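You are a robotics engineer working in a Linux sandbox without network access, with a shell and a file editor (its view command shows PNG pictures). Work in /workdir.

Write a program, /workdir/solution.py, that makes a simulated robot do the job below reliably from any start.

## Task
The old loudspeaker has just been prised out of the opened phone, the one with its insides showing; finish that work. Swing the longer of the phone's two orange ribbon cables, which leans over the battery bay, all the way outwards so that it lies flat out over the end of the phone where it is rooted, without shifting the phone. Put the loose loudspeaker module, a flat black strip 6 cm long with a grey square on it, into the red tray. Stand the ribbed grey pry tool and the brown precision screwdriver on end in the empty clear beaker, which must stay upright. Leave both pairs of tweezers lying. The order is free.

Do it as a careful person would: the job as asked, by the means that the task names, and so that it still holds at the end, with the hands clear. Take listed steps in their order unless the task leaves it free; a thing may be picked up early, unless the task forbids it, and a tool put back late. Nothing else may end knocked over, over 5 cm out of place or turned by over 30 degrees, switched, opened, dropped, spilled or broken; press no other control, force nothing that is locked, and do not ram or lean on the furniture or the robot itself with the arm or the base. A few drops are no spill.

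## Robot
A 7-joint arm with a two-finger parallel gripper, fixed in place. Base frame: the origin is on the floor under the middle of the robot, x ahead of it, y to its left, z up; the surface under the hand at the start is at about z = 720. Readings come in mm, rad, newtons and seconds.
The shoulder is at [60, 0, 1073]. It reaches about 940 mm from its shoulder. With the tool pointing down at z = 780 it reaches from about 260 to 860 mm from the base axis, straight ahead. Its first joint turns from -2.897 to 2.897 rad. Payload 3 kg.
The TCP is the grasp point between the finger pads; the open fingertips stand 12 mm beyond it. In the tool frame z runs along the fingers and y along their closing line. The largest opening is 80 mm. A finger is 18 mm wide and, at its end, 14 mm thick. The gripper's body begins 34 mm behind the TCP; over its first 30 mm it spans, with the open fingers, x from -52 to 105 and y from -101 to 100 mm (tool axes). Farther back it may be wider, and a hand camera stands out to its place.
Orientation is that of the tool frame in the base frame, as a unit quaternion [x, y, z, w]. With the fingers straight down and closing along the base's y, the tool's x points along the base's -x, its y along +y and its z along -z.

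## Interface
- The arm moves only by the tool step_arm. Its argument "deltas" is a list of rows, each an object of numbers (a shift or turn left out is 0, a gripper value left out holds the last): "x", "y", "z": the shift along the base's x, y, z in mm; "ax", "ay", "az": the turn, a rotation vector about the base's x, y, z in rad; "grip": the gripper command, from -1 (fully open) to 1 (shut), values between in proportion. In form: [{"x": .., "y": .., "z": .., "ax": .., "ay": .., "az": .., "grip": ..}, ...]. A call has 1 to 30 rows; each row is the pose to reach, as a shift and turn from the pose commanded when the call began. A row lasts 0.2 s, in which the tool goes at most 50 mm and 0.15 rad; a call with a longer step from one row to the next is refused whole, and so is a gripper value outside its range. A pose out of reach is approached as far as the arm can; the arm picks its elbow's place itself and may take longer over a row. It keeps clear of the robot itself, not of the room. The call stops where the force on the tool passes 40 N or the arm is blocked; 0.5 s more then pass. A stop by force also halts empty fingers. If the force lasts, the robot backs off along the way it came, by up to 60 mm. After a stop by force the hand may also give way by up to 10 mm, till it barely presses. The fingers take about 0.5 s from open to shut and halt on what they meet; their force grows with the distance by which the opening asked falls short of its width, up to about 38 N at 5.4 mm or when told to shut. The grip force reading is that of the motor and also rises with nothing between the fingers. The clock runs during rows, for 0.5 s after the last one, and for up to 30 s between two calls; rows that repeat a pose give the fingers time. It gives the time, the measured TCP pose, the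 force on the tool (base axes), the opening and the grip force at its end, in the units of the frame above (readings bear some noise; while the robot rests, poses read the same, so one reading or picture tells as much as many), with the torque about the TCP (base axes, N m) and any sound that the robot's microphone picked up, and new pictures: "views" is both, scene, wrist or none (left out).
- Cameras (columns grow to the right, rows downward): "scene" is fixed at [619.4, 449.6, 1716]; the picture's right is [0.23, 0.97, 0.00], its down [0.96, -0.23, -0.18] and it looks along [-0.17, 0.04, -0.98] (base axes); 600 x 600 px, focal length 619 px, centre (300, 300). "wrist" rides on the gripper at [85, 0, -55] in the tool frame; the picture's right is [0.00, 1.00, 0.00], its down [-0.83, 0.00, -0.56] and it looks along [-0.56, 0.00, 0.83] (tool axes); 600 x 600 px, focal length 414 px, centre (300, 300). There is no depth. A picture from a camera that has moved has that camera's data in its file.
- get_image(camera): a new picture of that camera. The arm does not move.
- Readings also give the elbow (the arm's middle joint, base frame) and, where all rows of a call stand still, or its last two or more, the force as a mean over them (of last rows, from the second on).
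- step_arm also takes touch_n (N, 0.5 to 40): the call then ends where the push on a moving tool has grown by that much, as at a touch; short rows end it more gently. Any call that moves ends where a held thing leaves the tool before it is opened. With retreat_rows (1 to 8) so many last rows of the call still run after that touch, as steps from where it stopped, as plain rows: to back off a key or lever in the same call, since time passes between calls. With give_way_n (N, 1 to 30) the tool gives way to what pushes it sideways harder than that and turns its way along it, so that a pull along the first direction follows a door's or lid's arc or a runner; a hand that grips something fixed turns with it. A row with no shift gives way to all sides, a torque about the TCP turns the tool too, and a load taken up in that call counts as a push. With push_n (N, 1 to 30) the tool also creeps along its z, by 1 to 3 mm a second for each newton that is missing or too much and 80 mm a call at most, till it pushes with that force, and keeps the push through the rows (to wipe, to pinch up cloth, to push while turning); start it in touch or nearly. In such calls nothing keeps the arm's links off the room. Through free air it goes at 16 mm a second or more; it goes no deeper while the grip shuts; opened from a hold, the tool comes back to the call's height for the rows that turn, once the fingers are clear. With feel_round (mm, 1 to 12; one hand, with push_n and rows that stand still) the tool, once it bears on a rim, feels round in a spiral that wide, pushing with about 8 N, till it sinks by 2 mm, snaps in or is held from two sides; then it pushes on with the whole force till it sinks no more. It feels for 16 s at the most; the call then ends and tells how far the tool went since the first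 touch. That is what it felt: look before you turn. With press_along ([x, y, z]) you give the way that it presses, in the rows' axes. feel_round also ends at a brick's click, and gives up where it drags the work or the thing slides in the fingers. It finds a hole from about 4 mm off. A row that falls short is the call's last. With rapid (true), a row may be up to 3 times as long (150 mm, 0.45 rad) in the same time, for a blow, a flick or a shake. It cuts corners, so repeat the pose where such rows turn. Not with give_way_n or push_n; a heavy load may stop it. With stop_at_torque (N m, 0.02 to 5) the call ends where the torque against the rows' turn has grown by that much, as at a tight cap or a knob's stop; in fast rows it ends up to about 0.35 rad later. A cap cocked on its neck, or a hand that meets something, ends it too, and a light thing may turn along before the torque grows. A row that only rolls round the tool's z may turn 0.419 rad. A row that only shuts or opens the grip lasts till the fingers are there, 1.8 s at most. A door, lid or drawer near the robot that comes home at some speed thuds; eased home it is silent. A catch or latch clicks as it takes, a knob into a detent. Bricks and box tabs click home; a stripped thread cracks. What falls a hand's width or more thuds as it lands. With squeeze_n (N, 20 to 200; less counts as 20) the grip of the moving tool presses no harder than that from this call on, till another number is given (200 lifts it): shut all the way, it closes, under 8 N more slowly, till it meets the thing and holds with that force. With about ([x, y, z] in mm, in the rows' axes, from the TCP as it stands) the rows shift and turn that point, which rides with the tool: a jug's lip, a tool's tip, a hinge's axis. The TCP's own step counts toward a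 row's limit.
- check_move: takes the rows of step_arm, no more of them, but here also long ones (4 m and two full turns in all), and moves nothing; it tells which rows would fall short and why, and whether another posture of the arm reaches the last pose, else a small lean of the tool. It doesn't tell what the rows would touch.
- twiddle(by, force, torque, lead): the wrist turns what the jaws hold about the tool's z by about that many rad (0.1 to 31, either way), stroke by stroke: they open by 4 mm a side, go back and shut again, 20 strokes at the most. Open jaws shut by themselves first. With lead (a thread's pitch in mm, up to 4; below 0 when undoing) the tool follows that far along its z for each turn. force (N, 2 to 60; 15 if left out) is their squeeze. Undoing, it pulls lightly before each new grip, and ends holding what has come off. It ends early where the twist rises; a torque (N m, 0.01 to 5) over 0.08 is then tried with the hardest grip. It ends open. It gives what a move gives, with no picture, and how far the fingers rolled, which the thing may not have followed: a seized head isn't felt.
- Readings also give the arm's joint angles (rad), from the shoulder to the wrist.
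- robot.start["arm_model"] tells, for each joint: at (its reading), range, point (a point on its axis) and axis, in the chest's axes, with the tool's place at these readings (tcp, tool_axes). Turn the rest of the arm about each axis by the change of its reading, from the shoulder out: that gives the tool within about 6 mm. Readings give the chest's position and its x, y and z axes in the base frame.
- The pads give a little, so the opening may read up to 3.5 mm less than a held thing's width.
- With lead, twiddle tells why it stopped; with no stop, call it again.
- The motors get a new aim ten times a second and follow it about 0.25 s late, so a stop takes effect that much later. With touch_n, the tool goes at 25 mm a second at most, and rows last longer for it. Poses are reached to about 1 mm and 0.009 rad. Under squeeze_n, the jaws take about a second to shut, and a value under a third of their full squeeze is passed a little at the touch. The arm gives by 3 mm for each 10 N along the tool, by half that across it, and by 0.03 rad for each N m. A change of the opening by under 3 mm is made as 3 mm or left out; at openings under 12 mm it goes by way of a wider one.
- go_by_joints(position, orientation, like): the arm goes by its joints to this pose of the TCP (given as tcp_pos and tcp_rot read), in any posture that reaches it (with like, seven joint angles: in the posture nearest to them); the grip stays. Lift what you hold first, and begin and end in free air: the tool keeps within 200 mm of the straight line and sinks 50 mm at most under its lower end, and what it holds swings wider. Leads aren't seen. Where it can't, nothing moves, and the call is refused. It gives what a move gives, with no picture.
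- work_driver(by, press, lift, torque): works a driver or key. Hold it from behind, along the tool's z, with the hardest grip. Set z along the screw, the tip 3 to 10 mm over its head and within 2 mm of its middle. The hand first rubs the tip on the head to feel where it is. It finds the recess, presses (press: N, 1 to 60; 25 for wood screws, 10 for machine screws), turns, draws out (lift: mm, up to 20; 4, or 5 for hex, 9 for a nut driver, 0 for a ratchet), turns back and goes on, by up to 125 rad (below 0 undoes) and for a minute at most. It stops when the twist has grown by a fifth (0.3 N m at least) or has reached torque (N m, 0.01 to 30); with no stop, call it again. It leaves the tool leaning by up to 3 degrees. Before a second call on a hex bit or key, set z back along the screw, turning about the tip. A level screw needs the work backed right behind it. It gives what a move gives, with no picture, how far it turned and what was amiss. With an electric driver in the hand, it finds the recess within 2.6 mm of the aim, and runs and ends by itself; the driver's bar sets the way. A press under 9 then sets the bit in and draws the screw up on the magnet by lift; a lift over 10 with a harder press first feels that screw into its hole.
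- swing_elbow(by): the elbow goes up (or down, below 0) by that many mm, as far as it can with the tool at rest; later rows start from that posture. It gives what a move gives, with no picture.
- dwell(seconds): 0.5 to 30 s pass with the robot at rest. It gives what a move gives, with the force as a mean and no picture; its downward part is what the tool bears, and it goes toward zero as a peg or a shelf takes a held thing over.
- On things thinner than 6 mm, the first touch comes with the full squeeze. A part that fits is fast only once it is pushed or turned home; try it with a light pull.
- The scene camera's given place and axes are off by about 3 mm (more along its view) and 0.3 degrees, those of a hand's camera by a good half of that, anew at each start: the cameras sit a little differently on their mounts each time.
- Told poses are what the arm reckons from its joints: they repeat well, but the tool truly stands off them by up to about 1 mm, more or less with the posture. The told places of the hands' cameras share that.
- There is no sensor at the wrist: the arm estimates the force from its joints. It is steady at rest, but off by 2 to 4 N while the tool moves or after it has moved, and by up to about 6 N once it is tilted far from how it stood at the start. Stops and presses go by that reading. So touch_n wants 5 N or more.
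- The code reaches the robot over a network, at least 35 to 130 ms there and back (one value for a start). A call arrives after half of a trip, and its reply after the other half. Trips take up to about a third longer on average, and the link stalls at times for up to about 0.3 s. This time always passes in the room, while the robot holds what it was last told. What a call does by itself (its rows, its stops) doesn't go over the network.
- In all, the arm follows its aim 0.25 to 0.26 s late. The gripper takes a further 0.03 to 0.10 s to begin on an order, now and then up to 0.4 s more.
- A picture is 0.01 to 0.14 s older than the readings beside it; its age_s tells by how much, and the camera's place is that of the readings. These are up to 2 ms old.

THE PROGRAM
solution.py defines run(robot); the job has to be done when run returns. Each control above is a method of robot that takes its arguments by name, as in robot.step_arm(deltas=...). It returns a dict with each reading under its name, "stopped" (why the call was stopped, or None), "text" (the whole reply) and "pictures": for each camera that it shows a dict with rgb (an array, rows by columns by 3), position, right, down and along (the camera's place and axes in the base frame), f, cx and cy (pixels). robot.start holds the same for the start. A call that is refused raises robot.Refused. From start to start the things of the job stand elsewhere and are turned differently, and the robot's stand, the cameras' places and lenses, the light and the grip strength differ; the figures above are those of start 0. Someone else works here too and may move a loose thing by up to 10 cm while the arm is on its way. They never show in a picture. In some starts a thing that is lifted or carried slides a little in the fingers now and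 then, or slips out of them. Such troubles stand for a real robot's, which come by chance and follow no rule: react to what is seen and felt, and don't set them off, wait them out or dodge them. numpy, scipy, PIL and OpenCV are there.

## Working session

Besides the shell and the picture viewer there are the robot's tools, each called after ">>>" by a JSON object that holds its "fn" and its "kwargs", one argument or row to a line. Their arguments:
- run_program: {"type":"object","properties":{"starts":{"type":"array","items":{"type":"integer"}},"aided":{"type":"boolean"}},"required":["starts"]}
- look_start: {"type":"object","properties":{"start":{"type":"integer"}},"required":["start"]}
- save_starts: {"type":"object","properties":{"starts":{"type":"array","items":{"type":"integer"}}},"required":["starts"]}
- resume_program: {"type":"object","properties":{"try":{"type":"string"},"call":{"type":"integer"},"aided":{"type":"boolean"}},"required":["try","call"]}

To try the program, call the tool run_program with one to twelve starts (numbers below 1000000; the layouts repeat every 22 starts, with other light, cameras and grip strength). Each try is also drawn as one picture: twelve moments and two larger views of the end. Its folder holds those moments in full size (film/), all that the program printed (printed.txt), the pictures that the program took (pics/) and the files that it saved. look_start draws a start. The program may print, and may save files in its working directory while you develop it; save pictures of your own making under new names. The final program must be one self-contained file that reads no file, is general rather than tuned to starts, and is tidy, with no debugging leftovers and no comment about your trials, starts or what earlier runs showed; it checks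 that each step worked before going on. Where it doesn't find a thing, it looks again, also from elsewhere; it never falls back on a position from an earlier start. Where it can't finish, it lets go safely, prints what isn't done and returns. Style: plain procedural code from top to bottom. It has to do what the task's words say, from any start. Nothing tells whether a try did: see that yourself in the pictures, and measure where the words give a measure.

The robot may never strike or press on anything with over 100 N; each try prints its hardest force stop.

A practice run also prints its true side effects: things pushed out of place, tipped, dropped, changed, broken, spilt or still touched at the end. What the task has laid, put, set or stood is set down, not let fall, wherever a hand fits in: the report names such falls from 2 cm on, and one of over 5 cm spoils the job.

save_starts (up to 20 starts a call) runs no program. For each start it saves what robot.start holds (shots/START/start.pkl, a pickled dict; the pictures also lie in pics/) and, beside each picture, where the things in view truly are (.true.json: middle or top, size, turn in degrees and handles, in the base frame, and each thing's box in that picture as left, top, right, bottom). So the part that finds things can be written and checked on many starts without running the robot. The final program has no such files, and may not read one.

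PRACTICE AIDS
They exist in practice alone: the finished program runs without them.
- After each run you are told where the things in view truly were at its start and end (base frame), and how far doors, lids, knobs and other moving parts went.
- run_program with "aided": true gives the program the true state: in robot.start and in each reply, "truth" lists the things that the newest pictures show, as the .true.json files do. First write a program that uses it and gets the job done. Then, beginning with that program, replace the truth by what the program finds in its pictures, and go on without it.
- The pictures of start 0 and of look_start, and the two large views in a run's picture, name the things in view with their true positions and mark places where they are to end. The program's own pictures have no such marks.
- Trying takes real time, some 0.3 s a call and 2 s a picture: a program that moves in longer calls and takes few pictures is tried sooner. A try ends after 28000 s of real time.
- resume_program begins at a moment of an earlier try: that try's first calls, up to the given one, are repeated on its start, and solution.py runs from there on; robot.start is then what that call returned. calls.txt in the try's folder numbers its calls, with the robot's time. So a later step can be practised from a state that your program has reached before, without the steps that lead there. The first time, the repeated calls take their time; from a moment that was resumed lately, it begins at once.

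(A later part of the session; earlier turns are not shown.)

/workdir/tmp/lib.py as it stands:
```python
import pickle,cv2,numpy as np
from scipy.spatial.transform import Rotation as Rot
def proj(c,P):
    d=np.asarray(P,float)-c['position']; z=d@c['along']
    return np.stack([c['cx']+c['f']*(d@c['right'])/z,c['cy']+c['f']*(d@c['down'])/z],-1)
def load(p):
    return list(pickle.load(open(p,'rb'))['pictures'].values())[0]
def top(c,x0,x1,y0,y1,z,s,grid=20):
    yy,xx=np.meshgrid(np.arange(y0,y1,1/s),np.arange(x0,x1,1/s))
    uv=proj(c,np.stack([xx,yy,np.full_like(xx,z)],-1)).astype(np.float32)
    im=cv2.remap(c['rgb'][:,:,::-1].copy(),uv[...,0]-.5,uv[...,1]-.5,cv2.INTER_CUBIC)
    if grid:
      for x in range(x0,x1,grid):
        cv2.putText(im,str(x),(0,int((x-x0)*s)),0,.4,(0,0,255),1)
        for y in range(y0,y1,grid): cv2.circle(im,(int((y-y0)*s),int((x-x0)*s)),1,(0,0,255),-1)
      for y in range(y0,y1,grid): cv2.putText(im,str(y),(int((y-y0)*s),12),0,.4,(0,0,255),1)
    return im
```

>>> {"fn": "run_program", "kwargs": {
  "starts": [5,15,21,20],
  "aided": true
}}

```text
start 5: the program ran to its end; ended at 20 s after 14 calls; force stops 0; side effects: none; picture: runs/006_start5/film.png
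truly, at the start (base frame, mm): wide orange flat cable middle [371.0, 450.0, 734.0], turned to 158.0 degrees (shut 0.0, open 180.0); old loudspeaker module middle [487.0, 500.0, 722.0], turned -90.0 degrees; red job tray middle [585.0, 330.0, 745.0], turned -90.0 degrees; ribbed pry tool middle [351.0, 685.0, 724.0], turned 171.0 degrees; clear water beaker middle [516.0, 551.0, 778.0], turned -178.0 degrees; precision screwdriver middle [388.0, 644.0, 726.0], turned -37.0 degrees; wide cable plug middle [374.0, 504.0, 764.0], turned to -11.0 degrees (shut -25.0, open 1.0); wide cable middle middle [373.0, 478.0, 747.0], turned to -7.1 degrees (shut -25.0, open 1.0); short brown flat cable middle [321.0, 456.0, 723.0], turned to -0.0 degrees (shut 0.0, open 100.0); opened phone middle [346.0, 483.0, 724.0], turned -92.0 degrees; old phone battery middle [408.0, 334.0, 722.0], turned -136.0 degrees; old phone battery lead middle [430.0, 385.0, 723.0], turned to -0.1 degrees (shut -10.0, open 170.0)
truly, at the end (base frame, mm): wide orange flat cable middle [371.0, 450.0, 734.0], turned to 158.0 degrees (shut 0.0, open 180.0); old loudspeaker module middle [487.0, 500.0, 722.0], turned -90.0 degrees; red job tray middle [585.0, 330.0, 745.0], turned -90.0 degrees; ribbed pry tool middle [351.0, 685.0, 724.0], turned 171.0 degrees; clear water beaker middle [516.0, 551.0, 778.0], turned -178.0 degrees; precision screwdriver middle [388.0, 644.0, 726.0], turned -37.0 degrees; ports drawer middle [549.0, 117.0, 839.0], slid to 0.0 (shut 0.0, open 105.0); brackets drawer middle [549.0, 117.0, 788.0], slid to 0.0 (shut 0.0, open 105.0); old phone battery pull tab middle [436.0, 306.0, 722.0], turned to -9.0 degrees (shut -9.0, open 180.0); old phone battery lead middle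 [430.0, 385.0, 723.0], turned to -0.1 degrees (shut -10.0, open 170.0); teal phone middle [735.0, 490.0, 724.0], turned -94.0 degrees; old phone battery middle [408.0, 334.0, 722.0], turned -136.0 degrees; front camera module middle [430.0, 456.0, 722.0], turned -57.0 degrees; wide cable plug middle [374.0, 504.0, 764.0], turned to -11.0 degrees (shut -25.0, open 1.0); scrap drawer middle [549.0, 117.0, 737.0], slid to 0.0 (shut 0.0, open 105.0); cameras drawer middle [549.0, 30.0, 839.0], slid to 0.0 (shut 0.0, open 105.0)
truly, parts that move: wide orange flat cable turns from 0 (shut) to 180 (open) degrees: 158 at the start, 158 to 158 on the way, 158 at the end; wide cable plug turns from -25 (shut) to 1 (open) degrees: -11 at the start, -11 to -11 on the way, -11 at the end; wide cable middle turns from -25 (shut) to 1 (open) degrees: -7.1 at the start, -7.1 to -7.1 on the way, -7.1 at the end; short brown flat cable turns from 0 (shut) to 100 (open) degrees: -0 at the start, -0 to -0 on the way, -0 at the end; old phone battery lead turns from -10 (shut) to 170 (open) degrees: -0.1 at the start, -0.1 to -0.1 on the way, -0.1 at the end; swivel cap turns from 0 (shut) to 360 (open) degrees: 0 at the start, 0 to 0 on the way, 0 at the end; old phone battery pull tab turns from -9 (shut) to 180 (open) degrees: -9 at the start, -9 to -9 on the way, -9 at the end; fine tweezer leaf turns from 0 (shut) to 8 (open) degrees: 8.2 at the start, 8.2 to 8.2 on the way, 8.2 at the end
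solution.py:193: RuntimeWarning: invalid value encountered in arccos
  aside = np.arccos(sight @ frame @ CAMERA_ALONG / np.linalg.norm(sight))
phone True [375. 455. 909.] [0.7 0.2 0.8] [ 1.222  0.262 -0.318  2.199  0.576  0.745  1.243] 2.6
speaker True [511. 468. 909.] [-0.9  0.2 -0.4] [ 1.051  0.515 -0.339  1.824  0.614  0.892  1.283] 4.8
driver True [418. 618. 909.] [ 0.1 -0.9 -0. ] [ 1.187  0.688 -0.253  1.522  0.555  0.984  1.375] 6.9
pry True [383. 661. 909.] [ 0.1  0.4 -0.2] [ 1.22   0.759 -0.218  1.393  0.525  1.028  1.408] 8.3
beaker True [554. 538. 950.] [-0.7 -0.1 -0.5] [ 0.922  0.822 -0.255  1.148  0.463  1.374  0.913] 10.6
beaker2 True [508. 590. 950.] [ 0.5  0.4 -0.1] [ 1.011  0.939 -0.061  0.913 -0.171  1.496 -0.782] 17.1
tray True [ 596.  356. 1027.] [-0.2 -0.6  0.1] [ 0.806  0.504 -0.225  1.452 -0.047  1.449 -0.55 ] 19.9

start 15: the program ran to its end; ended at 20 s after 14 calls; force stops 0; side effects: none; picture: runs/006_start15/film.png
truly, at the start (base frame, mm): wide orange flat cable middle [545.0, 91.0, 734.0], turned to 158.0 degrees (shut 0.0, open 180.0); old loudspeaker module middle [663.0, 45.0, 722.0], turned -135.0 degrees; red job tray middle [612.0, -145.0, 745.0], turned -135.0 degrees; ribbed pry tool middle [697.0, 272.0, 724.0], turned 126.0 degrees; clear water beaker middle [925.0, 64.0, 778.0], turned 136.0 degrees; precision screwdriver middle [694.0, 216.0, 726.0], turned -82.0 degrees; ports drawer middle [436.0, -270.0, 839.0], slid to 0.0 (shut 0.0, open 105.0); old phone battery middle [489.0, -17.0, 722.0], turned 180.0 degrees; old phone battery pull tab middle [490.0, -56.0, 722.0], turned to -9.0 degrees (shut -9.0, open 180.0); brackets drawer middle [436.0, -270.0, 788.0], slid to 0.0 (shut 0.0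, open 105.0); cameras drawer middle [374.0, -332.0, 839.0], slid to 0.0 (shut 0.0, open 105.0); old phone battery lead middle [541.0, 4.0, 723.0], turned to -0.1 degrees (shut -10.0, open 170.0); small parts cabinet middle [371.0, -329.0, 798.0], turned 45.0 degrees; wide cable middle middle [566.0, 110.0, 747.0], turned to -7.1 degrees (shut -25.0, open 1.0); wide cable plug middle [585.0, 127.0, 764.0], turned to -11.0 degrees (shut -25.0, open 1.0); short brown flat cable middle [514.0, 131.0, 723.0], turned to -0.0 degrees (shut 0.0, open 100.0)
truly, at the end (base frame, mm): wide orange flat cable middle [545.0, 91.0, 734.0], turned to 158.0 degrees (shut 0.0, open 180.0); old loudspeaker module middle [663.0, 45.0, 722.0], turned -135.0 degrees; red job tray middle [612.0, -145.0, 745.0], turned -135.0 degrees; ribbed pry tool middle [697.0, 272.0, 724.0], turned 126.0 degrees; clear water beaker middle [925.0, 64.0, 778.0], turned 136.0 degrees; precision screwdriver middle [694.0, 216.0, 726.0], turned -82.0 degrees; old phone battery pull tab middle [490.0, -56.0, 722.0], turned to -9.0 degrees (shut -9.0, open 180.0); old phone battery lead middle [541.0, 4.0, 723.0], turned to -0.1 degrees (shut -10.0, open 170.0); teal phone middle [831.0, -138.0, 724.0], turned -139.0 degrees; old phone battery middle [489.0, -17.0, 722.0], turned 180.0 degrees; front camera module middle [591.0, 54.0, 722.0], turned -102.0 degrees; wide cable plug middle [585.0, 127.0, 764.0], turned to -11.0 degrees (shut -25.0, open 1.0); scrap drawer middle [436.0, -270.0, 737.0], slid to 0.0 (shut 0.0, open 105.0); wide cable middle middle [566.0, 110.0, 747.0], turned to -7.1 degrees (shut -25.0, open 1.0); small steel bracket middle [645.0, 91.0, 720.0], turned -135.0 degrees; small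 parts cabinet middle [371.0, -329.0, 798.0], turned 45.0 degrees
truly, parts that move: wide orange flat cable turns from 0 (shut) to 180 (open) degrees: 158 at the start, 158 to 158 on the way, 158 at the end; ports drawer slides from 0 (shut) to 105 (open) mm: 0 at the start, 0 to 0 on the way, 0 at the end; old phone battery pull tab turns from -9 (shut) to 180 (open) degrees: -9 at the start, -9 to -9 on the way, -9 at the end; brackets drawer slides from 0 (shut) to 105 (open) mm: 0 at the start, 0 to 0 on the way, 0 at the end; cameras drawer slides from 0 (shut) to 105 (open) mm: 0 at the start, 0 to 0 on the way, 0 at the end; old phone battery lead turns from -10 (shut) to 170 (open) degrees: -0.1 at the start, -0.1 to -0.1 on the way, -0.1 at the end; wide cable middle turns from -25 (shut) to 1 (open) degrees: -7.1 at the start, -7.1 to -7.1 on the way, -7.1 at the end; wide cable plug turns from -25 (shut) to 1 (open) degrees: -11 at the start, -11 to -11 on the way, -11 at the end
solution.py:193: RuntimeWarning: invalid value encountered in arccos
  aside = np.arccos(sight @ frame @ CAMERA_ALONG / np.linalg.norm(sight))
phone True [555. 173. 909.] [ 0.1  0.3 -0.1] [ 0.344  0.243  0.061  2.183 -0.354  0.902 -0.817] 3.9
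speaker True [663.  85. 909.] [ 0.1 -1.1  0.6] [ 0.202  0.415 -0.002  1.932 -0.375  0.892 -1.114] 5.5
driver True [684. 255. 909.] [ 0.2  0.6 -0.4] [ 0.368  0.6    0.103  1.632 -0.426  1.018 -1.131] 7.6
pry True [684. 310. 909.] [-0.6 -0.2  0.3] [ 0.421  0.663  0.131  1.527 -0.435  1.052 -1.138] 8.9
beaker True [894.  89. 950.] [ 0.   0.7 -0.8] [ 0.07   1.093  0.187  0.733 -0.415  1.143 -2.199] 12.2
beaker2 True [ 861.  -30. 1001.] [0.5 0.2 0. ] [-0.213  0.873  0.218  0.993  0.103  1.145 -1.096] 16.7
tray True [ 639. -135. 1027.] [-0.  -0.7 -0.1] [-0.147  0.332 -0.04   1.702 -0.143  1.368 -0.475] 19.5

start 21: the program ran to its end; ended at 26 s after 15 calls; force stops 0; side effects: none; picture: runs/006_start21/film.png
truly, at the start (base frame, mm): wide orange flat cable middle [471.0, 500.0, 734.0], turned to 158.0 degrees (shut 0.0, open 180.0); old loudspeaker module middle [587.0, 550.0, 722.0], turned -90.0 degrees; red job tray middle [758.0, 351.0, 745.0], turned 96.0 degrees; ribbed pry tool middle [451.0, 735.0, 724.0], turned 171.0 degrees; clear water beaker middle [680.0, 574.0, 778.0], turned -17.0 degrees; precision screwdriver middle [489.0, 694.0, 726.0], turned -37.0 degrees; short brown flat cable middle [421.0, 506.0, 723.0], turned to -0.0 degrees (shut 0.0, open 100.0); wide cable plug middle [474.0, 553.0, 764.0], turned to -11.0 degrees (shut -25.0, open 1.0); wide cable middle middle [473.0, 528.0, 747.0], turned to -7.1 degrees (shut -25.0, open 1.0); opened phone middle [446.0, 533.0, 724.0], turned -92.0 degrees
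truly, at the end (base frame, mm): wide orange flat cable middle [471.0, 500.0, 734.0], turned to 158.0 degrees (shut 0.0, open 180.0); old loudspeaker module middle [587.0, 550.0, 722.0], turned -90.0 degrees; red job tray middle [758.0, 351.0, 745.0], turned 96.0 degrees; ribbed pry tool middle [451.0, 735.0, 724.0], turned 171.0 degrees; clear water beaker middle [680.0, 574.0, 778.0], turned -17.0 degrees; precision screwdriver middle [489.0, 694.0, 726.0], turned -37.0 degrees; ports drawer middle [649.0, 167.0, 839.0], slid to 0.0 (shut 0.0, open 105.0); brackets drawer middle [649.0, 167.0, 788.0], slid to 0.0 (shut 0.0, open 105.0); teal phone middle [835.0, 540.0, 724.0], turned -94.0 degrees; cameras drawer middle [649.0, 80.0, 839.0], slid to 0.0 (shut 0.0, open 105.0); old phone battery pull tab middle [537.0, 356.0, 722.0], turned to -9.0 degrees (shut -9.0, open 180.0); scrap drawer middle [649.0, 167.0, 737.0], slid to 0.0 (shut 0.0, open 105.0); old phone battery lead middle [530.0, 435.0, 723.0], turned to -0.1 degrees (shut -10.0, open 170.0); old phone battery middle [508.0, 384.0, 722.0], turned -136.0 degrees; small parts cabinet middle [645.0, 80.0, 798.0], turned 90.0 degrees; trays drawer middle [649.0, 80.0, 788.0], slid to 0.0 (shut 0.0, open 105.0)
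truly, parts that move: wide orange flat cable turns from 0 (shut) to 180 (open) degrees: 158 at the start, 158 to 158 on the way, 158 at the end; short brown flat cable turns from 0 (shut) to 100 (open) degrees: -0 at the start, -0 to -0 on the way, -0 at the end; wide cable plug turns from -25 (shut) to 1 (open) degrees: -11 at the start, -11 to -11 on the way, -11 at the end; wide cable middle turns from -25 (shut) to 1 (open) degrees: -7.1 at the start, -7.1 to -7.1 on the way, -7.1 at the end; old phone battery lead turns from -10 (shut) to 170 (open) degrees: -0.1 at the start, -0.1 to -0.1 on the way, -0.1 at the end; old phone battery pull tab turns from -9 (shut) to 180 (open) degrees: -9 at the start, -9 to -9 on the way, -9 at the end; swivel cap turns from 0 (shut) to 360 (open) degrees: 0 at the start, 0 to 0 on the way, 0 at the end; fine tweezer leaf turns from 0 (shut) to 8 (open) degrees: 8.2 at the start, 8.2 to 8.2 on the way, 8.2 at the end
solution.py:193: RuntimeWarning: invalid value encountered in arccos
  aside = np.arccos(sight @ frame @ CAMERA_ALONG / np.linalg.norm(sight))
phone True [472. 503. 909.] [-0.1  0.   0.7] [ 0.925  0.49  -0.108  1.831  0.473  0.846  1.368] 3.1
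speaker True [609. 517. 909.] [-0.2  0.6 -0.8] [ 0.812  0.82  -0.168  1.281  0.482  1.063  1.452] 5.2
driver True [517. 666. 909.] [ 0.4 -1.   0.9] [ 0.939  1.114 -0.086  0.75   0.398  1.267  1.567] 7.2
pry True [492. 730. 924.] [-0.2  0.8 -0.1] [ 1.     1.035 -0.024  0.939  0.454  0.876  1.421] 8.8
beaker True [717. 555. 949.] [ 0.1 -0.5 -0.8] [ 0.682  1.107 -0.086  0.752  0.483  0.993  1.457] 11.3
beaker2 True [642. 586. 950.] [ 0.6  0.  -0.5] [ 0.805  1.101  0.098  0.691 -0.377  1.241 -1.897] 23.3
tray True [ 740.  373. 1027.] [-0.1  0.1 -0.4] [ 0.618  0.812 -0.079  0.991 -0.253  1.312 -1.639] 25.8

start 20: the program ran to its end; ended at 26 s after 15 calls; force stops 0; side effects: none; picture: runs/006_start20/film.png
truly, at the start (base frame, mm): wide orange flat cable middle [298.0, 369.0, 734.0], turned to 158.0 degrees (shut 0.0, open 180.0); old loudspeaker module middle [344.0, 486.0, 722.0], turned -45.0 degrees; red job tray middle [701.0, 542.0, 745.0], turned -141.0 degrees; ribbed pry tool middle [117.0, 521.0, 724.0], turned -144.0 degrees; clear water beaker middle [287.0, 806.0, 778.0], turned 28.0 degrees; precision screwdriver middle [173.0, 518.0, 726.0], turned 8.0 degrees; ports drawer middle [659.0, 259.0, 839.0], slid to 0.0 (shut 0.0, open 105.0); old phone battery middle [406.0, 313.0, 722.0], turned -90.0 degrees; old phone battery pull tab middle [445.0, 313.0, 722.0], turned to -9.0 degrees (shut -9.0, open 180.0); wide cable plug middle [262.0, 408.0, 764.0], turned to -11.0 degrees (shut -25.0, open 1.0); old phone battery lead middle [385.0, 365.0, 723.0], turned to -0.1 degrees (shut -10.0, open 170.0); wide cable middle middle [279.0, 390.0, 747.0], turned to -7.1 degrees (shut -25.0, open 1.0); brackets drawer middle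 [659.0, 259.0, 788.0], slid to 0.0 (shut 0.0, open 105.0); short brown flat cable middle [258.0, 337.0, 723.0], turned to -0.0 degrees (shut 0.0, open 100.0); front camera module middle [335.0, 414.0, 722.0], turned -12.0 degrees; cameras drawer middle [720.0, 198.0, 839.0], slid to 0.0 (shut 0.0, open 105.0)
truly, at the end (base frame, mm): wide orange flat cable middle [298.0, 369.0, 734.0], turned to 158.0 degrees (shut 0.0, open 180.0); old loudspeaker module middle [344.0, 486.0, 722.0], turned -45.0 degrees; red job tray middle [701.0, 542.0, 745.0], turned -141.0 degrees; ribbed pry tool middle [117.0, 521.0, 724.0], turned -144.0 degrees; clear water beaker middle [287.0, 806.0, 778.0], turned 28.0 degrees; precision screwdriver middle [173.0, 518.0, 726.0], turned 8.0 degrees; ports drawer middle [659.0, 259.0, 839.0], slid to 0.0 (shut 0.0, open 105.0); new phone battery lead middle [760.0, 695.0, 723.0], turned to -0.2 degrees (shut -10.0, open 170.0); teal phone middle [527.0, 654.0, 724.0], turned -49.0 degrees; new phone battery middle [812.0, 673.0, 722.0], turned -45.0 degrees; brackets drawer middle [659.0, 259.0, 788.0], slid to 0.0 (shut 0.0, open 105.0); new phone battery pull tab middle [839.0, 702.0, 722.0], turned to -9.0 degrees (shut -9.0, open 180.0); cameras drawer middle [720.0, 198.0, 839.0], slid to 0.0 (shut 0.0, open 105.0); scrap drawer middle [659.0, 259.0, 737.0], slid to 0.0 (shut 0.0, open 105.0); white back cover middle [671.0, 813.0, 722.0], turned -45.0 degrees; red phone middle [449.0, 732.0, 724.0], turned -37.0 degrees
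truly, parts that move: wide orange flat cable turns from 0 (shut) to 180 (open) degrees: 158 at the start, 158 to 158 on the way, 158 at the end; ports drawer slides from 0 (shut) to 105 (open) mm: 0 at the start, 0 to 0 on the way, 0 at the end; old phone battery pull tab turns from -9 (shut) to 180 (open) degrees: -9 at the start, -9 to -9 on the way, -9 at the end; wide cable plug turns from -25 (shut) to 1 (open) degrees: -11 at the start, -11 to -11 on the way, -11 at the end; old phone battery lead turns from -10 (shut) to 170 (open) degrees: -0.1 at the start, -0.1 to -0.1 on the way, -0.1 at the end; wide cable middle turns from -25 (shut) to 1 (open) degrees: -7.1 at the start, -7.1 to -7.1 on the way, -7.1 at the end; brackets drawer slides from 0 (shut) to 105 (open) mm: 0 at the start, 0 to 0 on the way, 0 at the end; short brown flat cable turns from 0 (shut) to 100 (open) degrees: -0 at the start, -0 to -0 on the way, -0 at the end
solution.py:193: RuntimeWarning: invalid value encountered in arccos
  aside = np.arccos(sight @ frame @ CAMERA_ALONG / np.linalg.norm(sight))
phone True [292. 358. 909.] [ 0.2  0.1 -0.3] [ 0.757 -0.03   0.164  2.571  0.45   0.726  0.983] 2.6
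speaker True [373. 459. 909.] [0.3 0.3 0.2] [0.771 0.255 0.147 2.206 0.414 0.696 1.346] 4.2
driver True [212. 512. 909.] [-0.3 -0.6  0.3] [0.901 0.239 0.319 2.225 0.311 0.775 1.126] 6.3
pry True [157. 519. 909.] [-0.8 -0.2  0.3] [0.951 0.232 0.374 2.239 0.304 0.777 1.127] 7.8
beaker True [248. 796. 950.] [ 0.2 -0.3  0.3] [ 1.19   1.07   0.457  0.808 -0.714  1.257 -1.787] 16.6
beaker2 True [303. 757. 973.] [0.1 0.3 1.1] [ 1.103  1.068  0.4    0.691 -0.354  1.422 -0.538] 21.1
tray True [ 672.  543. 1027.] [-0.8 -0.2 -0.9] [ 0.569  0.909  0.398  0.906 -0.576  1.197 -2.147] 25.5
```

```bash
cd /workdir; for d in $(ls -d runs/* | tail -4); do echo $d; cut -c1-170 $d/printed.txt; done
```

```text
runs/006_start15
solution.py:193: RuntimeWarning: invalid value encountered in arccos
  aside = np.arccos(sight @ frame @ CAMERA_ALONG / np.linalg.norm(sight))
phone True [555. 173. 909.] [ 0.1  0.3 -0.1] [ 0.344  0.243  0.061  2.183 -0.354  0.902 -0.817] 3.9
speaker True [663.  85. 909.] [ 0.1 -1.1  0.6] [ 0.202  0.415 -0.002  1.932 -0.375  0.892 -1.114] 5.5
driver True [684. 255. 909.] [ 0.2  0.6 -0.4] [ 0.368  0.6    0.103  1.632 -0.426  1.018 -1.131] 7.6
pry True [684. 310. 909.] [-0.6 -0.2  0.3] [ 0.421  0.663  0.131  1.527 -0.435  1.052 -1.138] 8.9
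beaker True [894.  89. 950.] [ 0.   0.7 -0.8] [ 0.07   1.093  0.187  0.733 -0.415  1.143 -2.199] 12.2
beaker2 True [ 861.  -30. 1001.] [0.5 0.2 0. ] [-0.213  0.873  0.218  0.993  0.103  1.145 -1.096] 16.7
tray True [ 639. -135. 1027.] [-0.  -0.7 -0.1] [-0.147  0.332 -0.04   1.702 -0.143  1.368 -0.475] 19.5
runs/006_start20
solution.py:193: RuntimeWarning: invalid value encountered in arccos
  aside = np.arccos(sight @ frame @ CAMERA_ALONG / np.linalg.norm(sight))
phone True [292. 358. 909.] [ 0.2  0.1 -0.3] [ 0.757 -0.03   0.164  2.571  0.45   0.726  0.983] 2.6
speaker True [373. 459. 909.] [0.3 0.3 0.2] [0.771 0.255 0.147 2.206 0.414 0.696 1.346] 4.2
driver True [212. 512. 909.] [-0.3 -0.6  0.3] [0.901 0.239 0.319 2.225 0.311 0.775 1.126] 6.3
pry True [157. 519. 909.] [-0.8 -0.2  0.3] [0.951 0.232 0.374 2.239 0.304 0.777 1.127] 7.8
beaker True [248. 796. 950.] [ 0.2 -0.3  0.3] [ 1.19   1.07   0.457  0.808 -0.714  1.257 -1.787] 16.6
beaker2 True [303. 757. 973.] [0.1 0.3 1.1] [ 1.103  1.068  0.4    0.691 -0.354  1.422 -0.538] 21.1
tray True [ 672.  543. 1027.] [-0.8 -0.2 -0.9] [ 0.569  0.909  0.398  0.906 -0.576  1.197 -2.147] 25.5
runs/006_start21
solution.py:193: RuntimeWarning: invalid value encountered in arccos
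  aside = np.arccos(sight @ frame @ CAMERA_ALONG / np.linalg.norm(sight))
phone True [472. 503. 909.] [-0.1  0.   0.7] [ 0.925  0.49  -0.108  1.831  0.473  0.846  1.368] 3.1
speaker True [609. 517. 909.] [-0.2  0.6 -0.8] [ 0.812  0.82  -0.168  1.281  0.482  1.063  1.452] 5.2
driver True [517. 666. 909.] [ 0.4 -1.   0.9] [ 0.939  1.114 -0.086  0.75   0.398  1.267  1.567] 7.2
pry True [492. 730. 924.] [-0.2  0.8 -0.1] [ 1.     1.035 -0.024  0.939  0.454  0.876  1.421] 8.8
beaker True [717. 555. 949.] [ 0.1 -0.5 -0.8] [ 0.682  1.107 -0.086  0.752  0.483  0.993  1.457] 11.3
beaker2 True [642. 586. 950.] [ 0.6  0.  -0.5] [ 0.805  1.101  0.098  0.691 -0.377  1.241 -1.897] 23.3
tray True [ 740.  373. 1027.] [-0.1  0.1 -0.4] [ 0.618  0.812 -0.079  0.991 -0.253  1.312 -1.639] 25.8
runs/006_start5
solution.py:193: RuntimeWarning: invalid value encountered in arccos
  aside = np.arccos(sight @ frame @ CAMERA_ALONG / np.linalg.norm(sight))
phone True [375. 455. 909.] [0.7 0.2 0.8] [ 1.222  0.262 -0.318  2.199  0.576  0.745  1.243] 2.6
speaker True [511. 468. 909.] [-0.9  0.2 -0.4] [ 1.051  0.515 -0.339  1.824  0.614  0.892  1.283] 4.8
driver True [418. 618. 909.] [ 0.1 -0.9 -0. ] [ 1.187  0.688 -0.253  1.522  0.555  0.984  1.375] 6.9
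pry True [383. 661. 909.] [ 0.1  0.4 -0.2] [ 1.22   0.759 -0.218  1.393  0.525  1.028  1.408] 8.3
beaker True [554. 538. 950.] [-0.7 -0.1 -0.5] [ 0.922  0.822 -0.255  1.148  0.463  1.374  0.913] 10.6
beaker2 True [508. 590. 950.] [ 0.5  0.4 -0.1] [ 1.011  0.939 -0.061  0.913 -0.171  1.496 -0.782] 17.1
tray True [ 596.  356. 1027.] [-0.2 -0.6  0.1] [ 0.806  0.504 -0.225  1.452 -0.047  1.449 -0.55 ] 19.9
```

```bash
cd /workdir
python3 - <<'E'
import sys,json; sys.path.insert(0,'tmp')
from lib import *
rows=[]
for s in [5,15,21,20]:
    L=pickle.load(open(f'runs/006_start{s}/looks.pkl','rb'))
    st=pickle.load(open(f'shots/{s}/start.pkl','rb'))
    b=[t for t in json.load(open(f'shots/{s}/pics/000_scene.true.json'))['things'] if 'beaker' in t['name']][0]['centre']
    ims=[]
    for c in [L[4]['pic'],L[5]['pic'],st['pictures']['scene']]:
        uv=proj(c,[b[0],b[1],790]); h=150 if c['f']<420 else 45
        k=150/h
        M=np.array([[k,0,150-k*(uv[0]-.5)],[0,k,150-k*(uv[1]-.5)]])
        im=cv2.warpAffine(c['rgb'][:,:,::-1].copy(),M,(300,300),flags=cv2.INTER_CUBIC)
        a=np.linspace(0,6.28,16,endpoint=False)
        for r,z in [(39.5,835),(35,720)]:
            for q in proj(c,np.stack([b[0]+r*np.cos(a),b[1]+r*np.sin(a),z+0*a],1)):
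                cv2.circle(im,tuple(np.round((q-uv)*k+150).astype(int)),1,(255,0,0) if z>800 else (0,0,255),-1)
        ims.append(im)
    rows.append(np.vstack(ims))
cv2.imwrite('tmp/a.png',np.hstack(rows))
E
```

```text
(no output)
```

View /workdir/tmp/a.png

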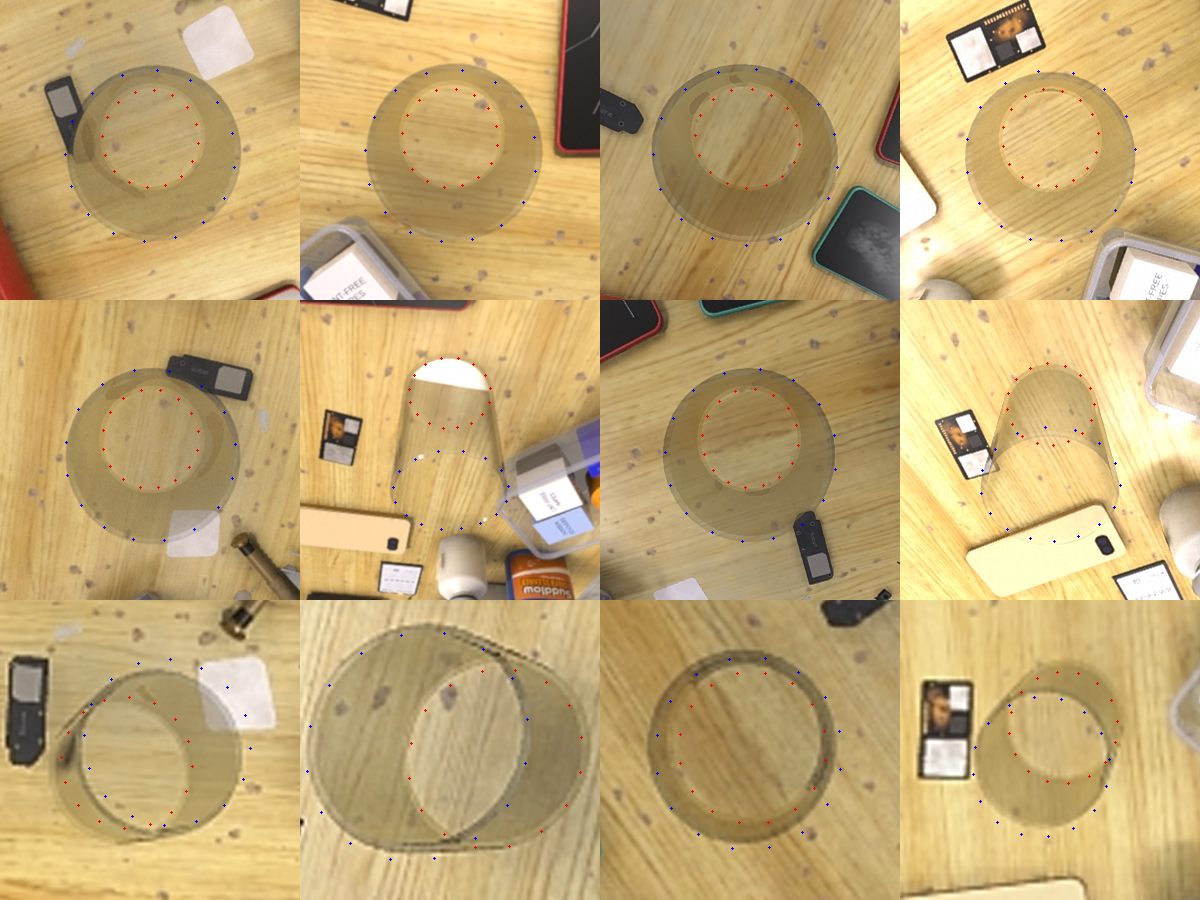

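```bash
cd /workdir; cat > tmp/data.py <<'E'
import pickle,json,glob,numpy as np
def poses(T):
    d={t['name']:t for t in T}; o={}
    def lv(a): return np.array([np.cos(a),np.sin(a),0])
    if 'old loudspeaker module' in d:
        t=d['old loudspeaker module']; o['speaker']=(np.array(t['centre'],float),np.radians(t['yaw']+90))
    if 'opened phone' in d:
        t=d['opened phone']; o['phone']=(np.array(t['centre'],float),np.radians(t['yaw']))
    elif 'wide orange flat cable' in d:
        t=d['wide orange flat cable']; a=np.arctan2(t['axis'][1],t['axis'][0])-np.arctan2(-.13,-.99)+np.radians(-92)
        o['phone']=(np.array(t['pivot'])-49.1*lv(a)-26.7*lv(a+np.pi/2)-[0,0,3],a)
    if 'precision screwdriver' in d:
        t=d['precision screwdriver']; a=np.radians(t['yaw']+180); o['driver']=(np.array(t['centre'])-5*lv(a),a)
    if 'ribbed pry tool' in d:
        t=d['ribbed pry tool']; o['pry']=(np.array(t['centre'],float),np.radians(t['yaw']))
    if 'clear water beaker' in d: o['beaker']=(np.array(d['clear water beaker']['centre'],float),0)
    if 'red job tray' in d: t=d['red job tray']; o['tray']=(np.array(t['centre'],float),np.radians(t['yaw']+90))
    return o
def scenes(ids=None):
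    for s in ids or sorted(int(p.split('/')[1]) for p in glob.glob('shots/*/start.pkl')):
        st=pickle.load(open(f'shots/{s}/start.pkl','rb'))
        yield s,st,poses(json.load(open(f'shots/{s}/pics/000_scene.true.json'))['things'])
def looks():
    for p in sorted(glob.glob('runs/*/looks.pkl')):
        for L in pickle.load(open(p,'rb')): yield p.split('/')[1],L,poses(L['truth'])
E
python3 - <<'E'
import sys; sys.path.insert(0,'tmp')
from lib import *
from data import *
def feats(c):
    l=np.log(c['rgb'].astype(np.float32)+12)
    f=np.dstack([l[...,1],l[...,0]-l[...,1],l[...,2]-l[...,1]])
    w=(f[...,2]<-.2)&(f[...,2]>-.8)&(f[...,1]>-.08)&(f[...,1]<.3)&(f[...,0]>4.4)
    m=np.median(f[w],0); g=lambda a:cv2.GaussianBlur(a.astype(np.float32),(0,0),30)
    f=f-m; f[...,0]-=g(f[...,0]*w)/(g(w)+.02)
    return f,m
def cut(c,f,p,a,z,hu,hv,s):
    uu,vv=np.meshgrid(np.arange(-hu,hu,1/s),np.arange(-hv,hv,1/s))
    P=np.stack([p[0]+uu*np.cos(a)-vv*np.sin(a),p[1]+uu*np.sin(a)+vv*np.cos(a),z+0*uu],-1)
    uv=proj(c,P).astype(np.float32)-.5
    return cv2.remap(f,uv[...,0],uv[...,1],cv2.INTER_LINEAR)
Z=dict(phone=726,speaker=723,driver=726.5,pry=724.5)
rows={k:[] for k in Z}
for n,L,P in looks():
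    if L['name'] in Z:
        k=L['name']; f,m=feats(L['pic']); hv=45 if k=='phone' else 16
        a=cut(L['pic'],f,*P[k],Z[k],90,hv,3); b=cut(L['pic'],L['pic']['rgb'][...,::-1].copy(),*P[k],Z[k],90,hv,3)
        rows[k].append(b)
        at=lambda u,v:a[int((v+hv)*3)-3:int((v+hv)*3)+4,int((u+90)*3)-9:int((u+90)*3)+10].mean((0,1)).round(2)
        pts=dict(phone=[(60,0),(0,-8),(-68,0),(0,27),(20,-27)],speaker=[(-15,0),(12,3)],driver=[(-35,0),(5,0),(25,0)],pry=[(-72,0),(-40,0),(-5,0),(45,0)])[k]
        print(n[4:],k,m.round(2),*[at(*q) for q in pts])
im=np.vstack([np.hstack([np.vstack(r[:2]) if k!='phone' else r[0],np.vstack(r[2:4]) if k!='phone' else r[2]]) for k,r in rows.items()])
for u in range(-80,90,10):
    for o in (0,540): cv2.putText(im,str(u),(o+(u+90)*3-8,10),0,.3,(0,0,255),1); im[::6,o+(u+90)*3]=(0,0,255)
cv2.imwrite('tmp/a.png',im)
print(np.array([feats(st['pictures']['scene'])[1] for s,st,P in scenes()]).round(2).T)
E
```

```text
start15 phone [ 5.23  0.16 -0.4 ] [-0.96 -0.21  0.38] [-0.09 -0.12  0.38] [-1.   -0.11  0.41] [-0.21  0.28 -0.94] [-0.64  0.23  0.12]
start15 speaker [ 5.2   0.16 -0.4 ] [-0.2  -0.09  0.34] [-0.95 -0.12  0.42]
start15 driver [ 5.11  0.17 -0.41] [-0.36  0.02  0.09] [-0.17 -0.    0.13] [-0.23  0.    0.13]
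start15 pry [ 5.12  0.17 -0.42] [-0.4  -0.04  0.24] [ 0.02 -0.18  0.45] [ 0.06 -0.18  0.45] [-0.55 -0.04  0.23]
start20 phone [ 5.39  0.15 -0.38] [-1.11 -0.16  0.38] [-0.06 -0.11  0.37] [-0.94 -0.1   0.39] [-0.26  0.13 -0.07] [-0.77  0.2   0.14]
start20 speaker [ 5.3   0.15 -0.39] [-0.19 -0.09  0.33] [-0.96 -0.12  0.41]
start20 driver [ 5.23  0.16 -0.41] [-0.17  0.01  0.1 ] [-0.07  0.    0.12] [0.06 0.02 0.1 ]
start20 pry [ 5.24  0.16 -0.41] [-0.38 -0.03  0.25] [ 0.23 -0.16  0.43] [ 0.35 -0.15  0.43] [-0.44 -0.01  0.21]
start21 phone [ 5.14  0.13 -0.35] [-1.01 -0.43  0.31] [-0.11 -0.11  0.38] [-0.91 -0.11  0.4 ] [-0.26  0.27 -0.86] [-0.63  0.25  0.03]
start21 speaker [ 5.08  0.13 -0.34] [-0.2  -0.09  0.33] [-0.92 -0.12  0.4 ]
start21 driver [ 4.98  0.14 -0.35] [-0.2   0.01  0.09] [-0.14  0.    0.12] [ 0.07 -0.01  0.15]
start21 pry [ 5.09  0.14 -0.36] [-0.62 -0.03  0.22] [-0.23 -0.17  0.41] [-0.14 -0.18  0.43] [-0.67 -0.03  0.23]
start5 phone [ 5.31  0.15 -0.4 ] [-1.04 -0.32  0.31] [-0.07 -0.11  0.36] [-0.94 -0.1   0.38] [-0.21  0.2  -0.4 ] [-0.55  0.23  0.05]
start5 speaker [ 5.29  0.15 -0.38] [-0.14 -0.08  0.3 ] [-0.81 -0.1   0.37]
start5 driver [ 5.08  0.16 -0.41] [-0.39  0.03  0.05] [-0.21  0.01  0.09] [-0.2   0.01  0.11]
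start5 pry [ 5.24  0.16 -0.43] [-0.65 -0.02  0.19] [-0.16 -0.15  0.39] [-0.11 -0.16  0.41] [-0.65 -0.03  0.21]
[[ 5.32  5.28  5.33  5.34  5.26  5.36  5.11  5.12  5.23  5.32  5.3   4.99
   5.31  5.33  5.27  5.24  5.27  5.11  5.18  5.24  5.29  5.1   5.31  5.15
   5.24  5.25  5.2   5.1   5.27  5.08  5.22  5.29  5.38  5.21  5.26  5.21
   5.15  5.25  5.38  5.32]
 [ 0.06  0.01  0.06  0.08  0.14  0.14  0.09  0.16  0.13  0.11  0.08  0.1
   0.11  0.09  0.12  0.11  0.16  0.14  0.14  0.23  0.12  0.14  0.16  0.07
   0.14  0.12  0.11  0.08  0.17  0.11  0.11  0.11  0.11  0.1   0.12  0.16
   0.09  0.1   0.08  0.06]
 [-0.33 -0.3  -0.3  -0.33 -0.37 -0.43 -0.39 -0.41 -0.43 -0.4  -0.38 -0.42
  -0.42 -0.33 -0.36 -0.32 -0.44 -0.45 -0.41 -0.48 -0.39 -0.4  -0.42 -0.37
  -0.38 -0.36 -0.38 -0.34 -0.42 -0.4  -0.37 -0.34 -0.36 -0.38 -0.34 -0.39
  -0.41 -0.28 -0.37 -0.31]]
```

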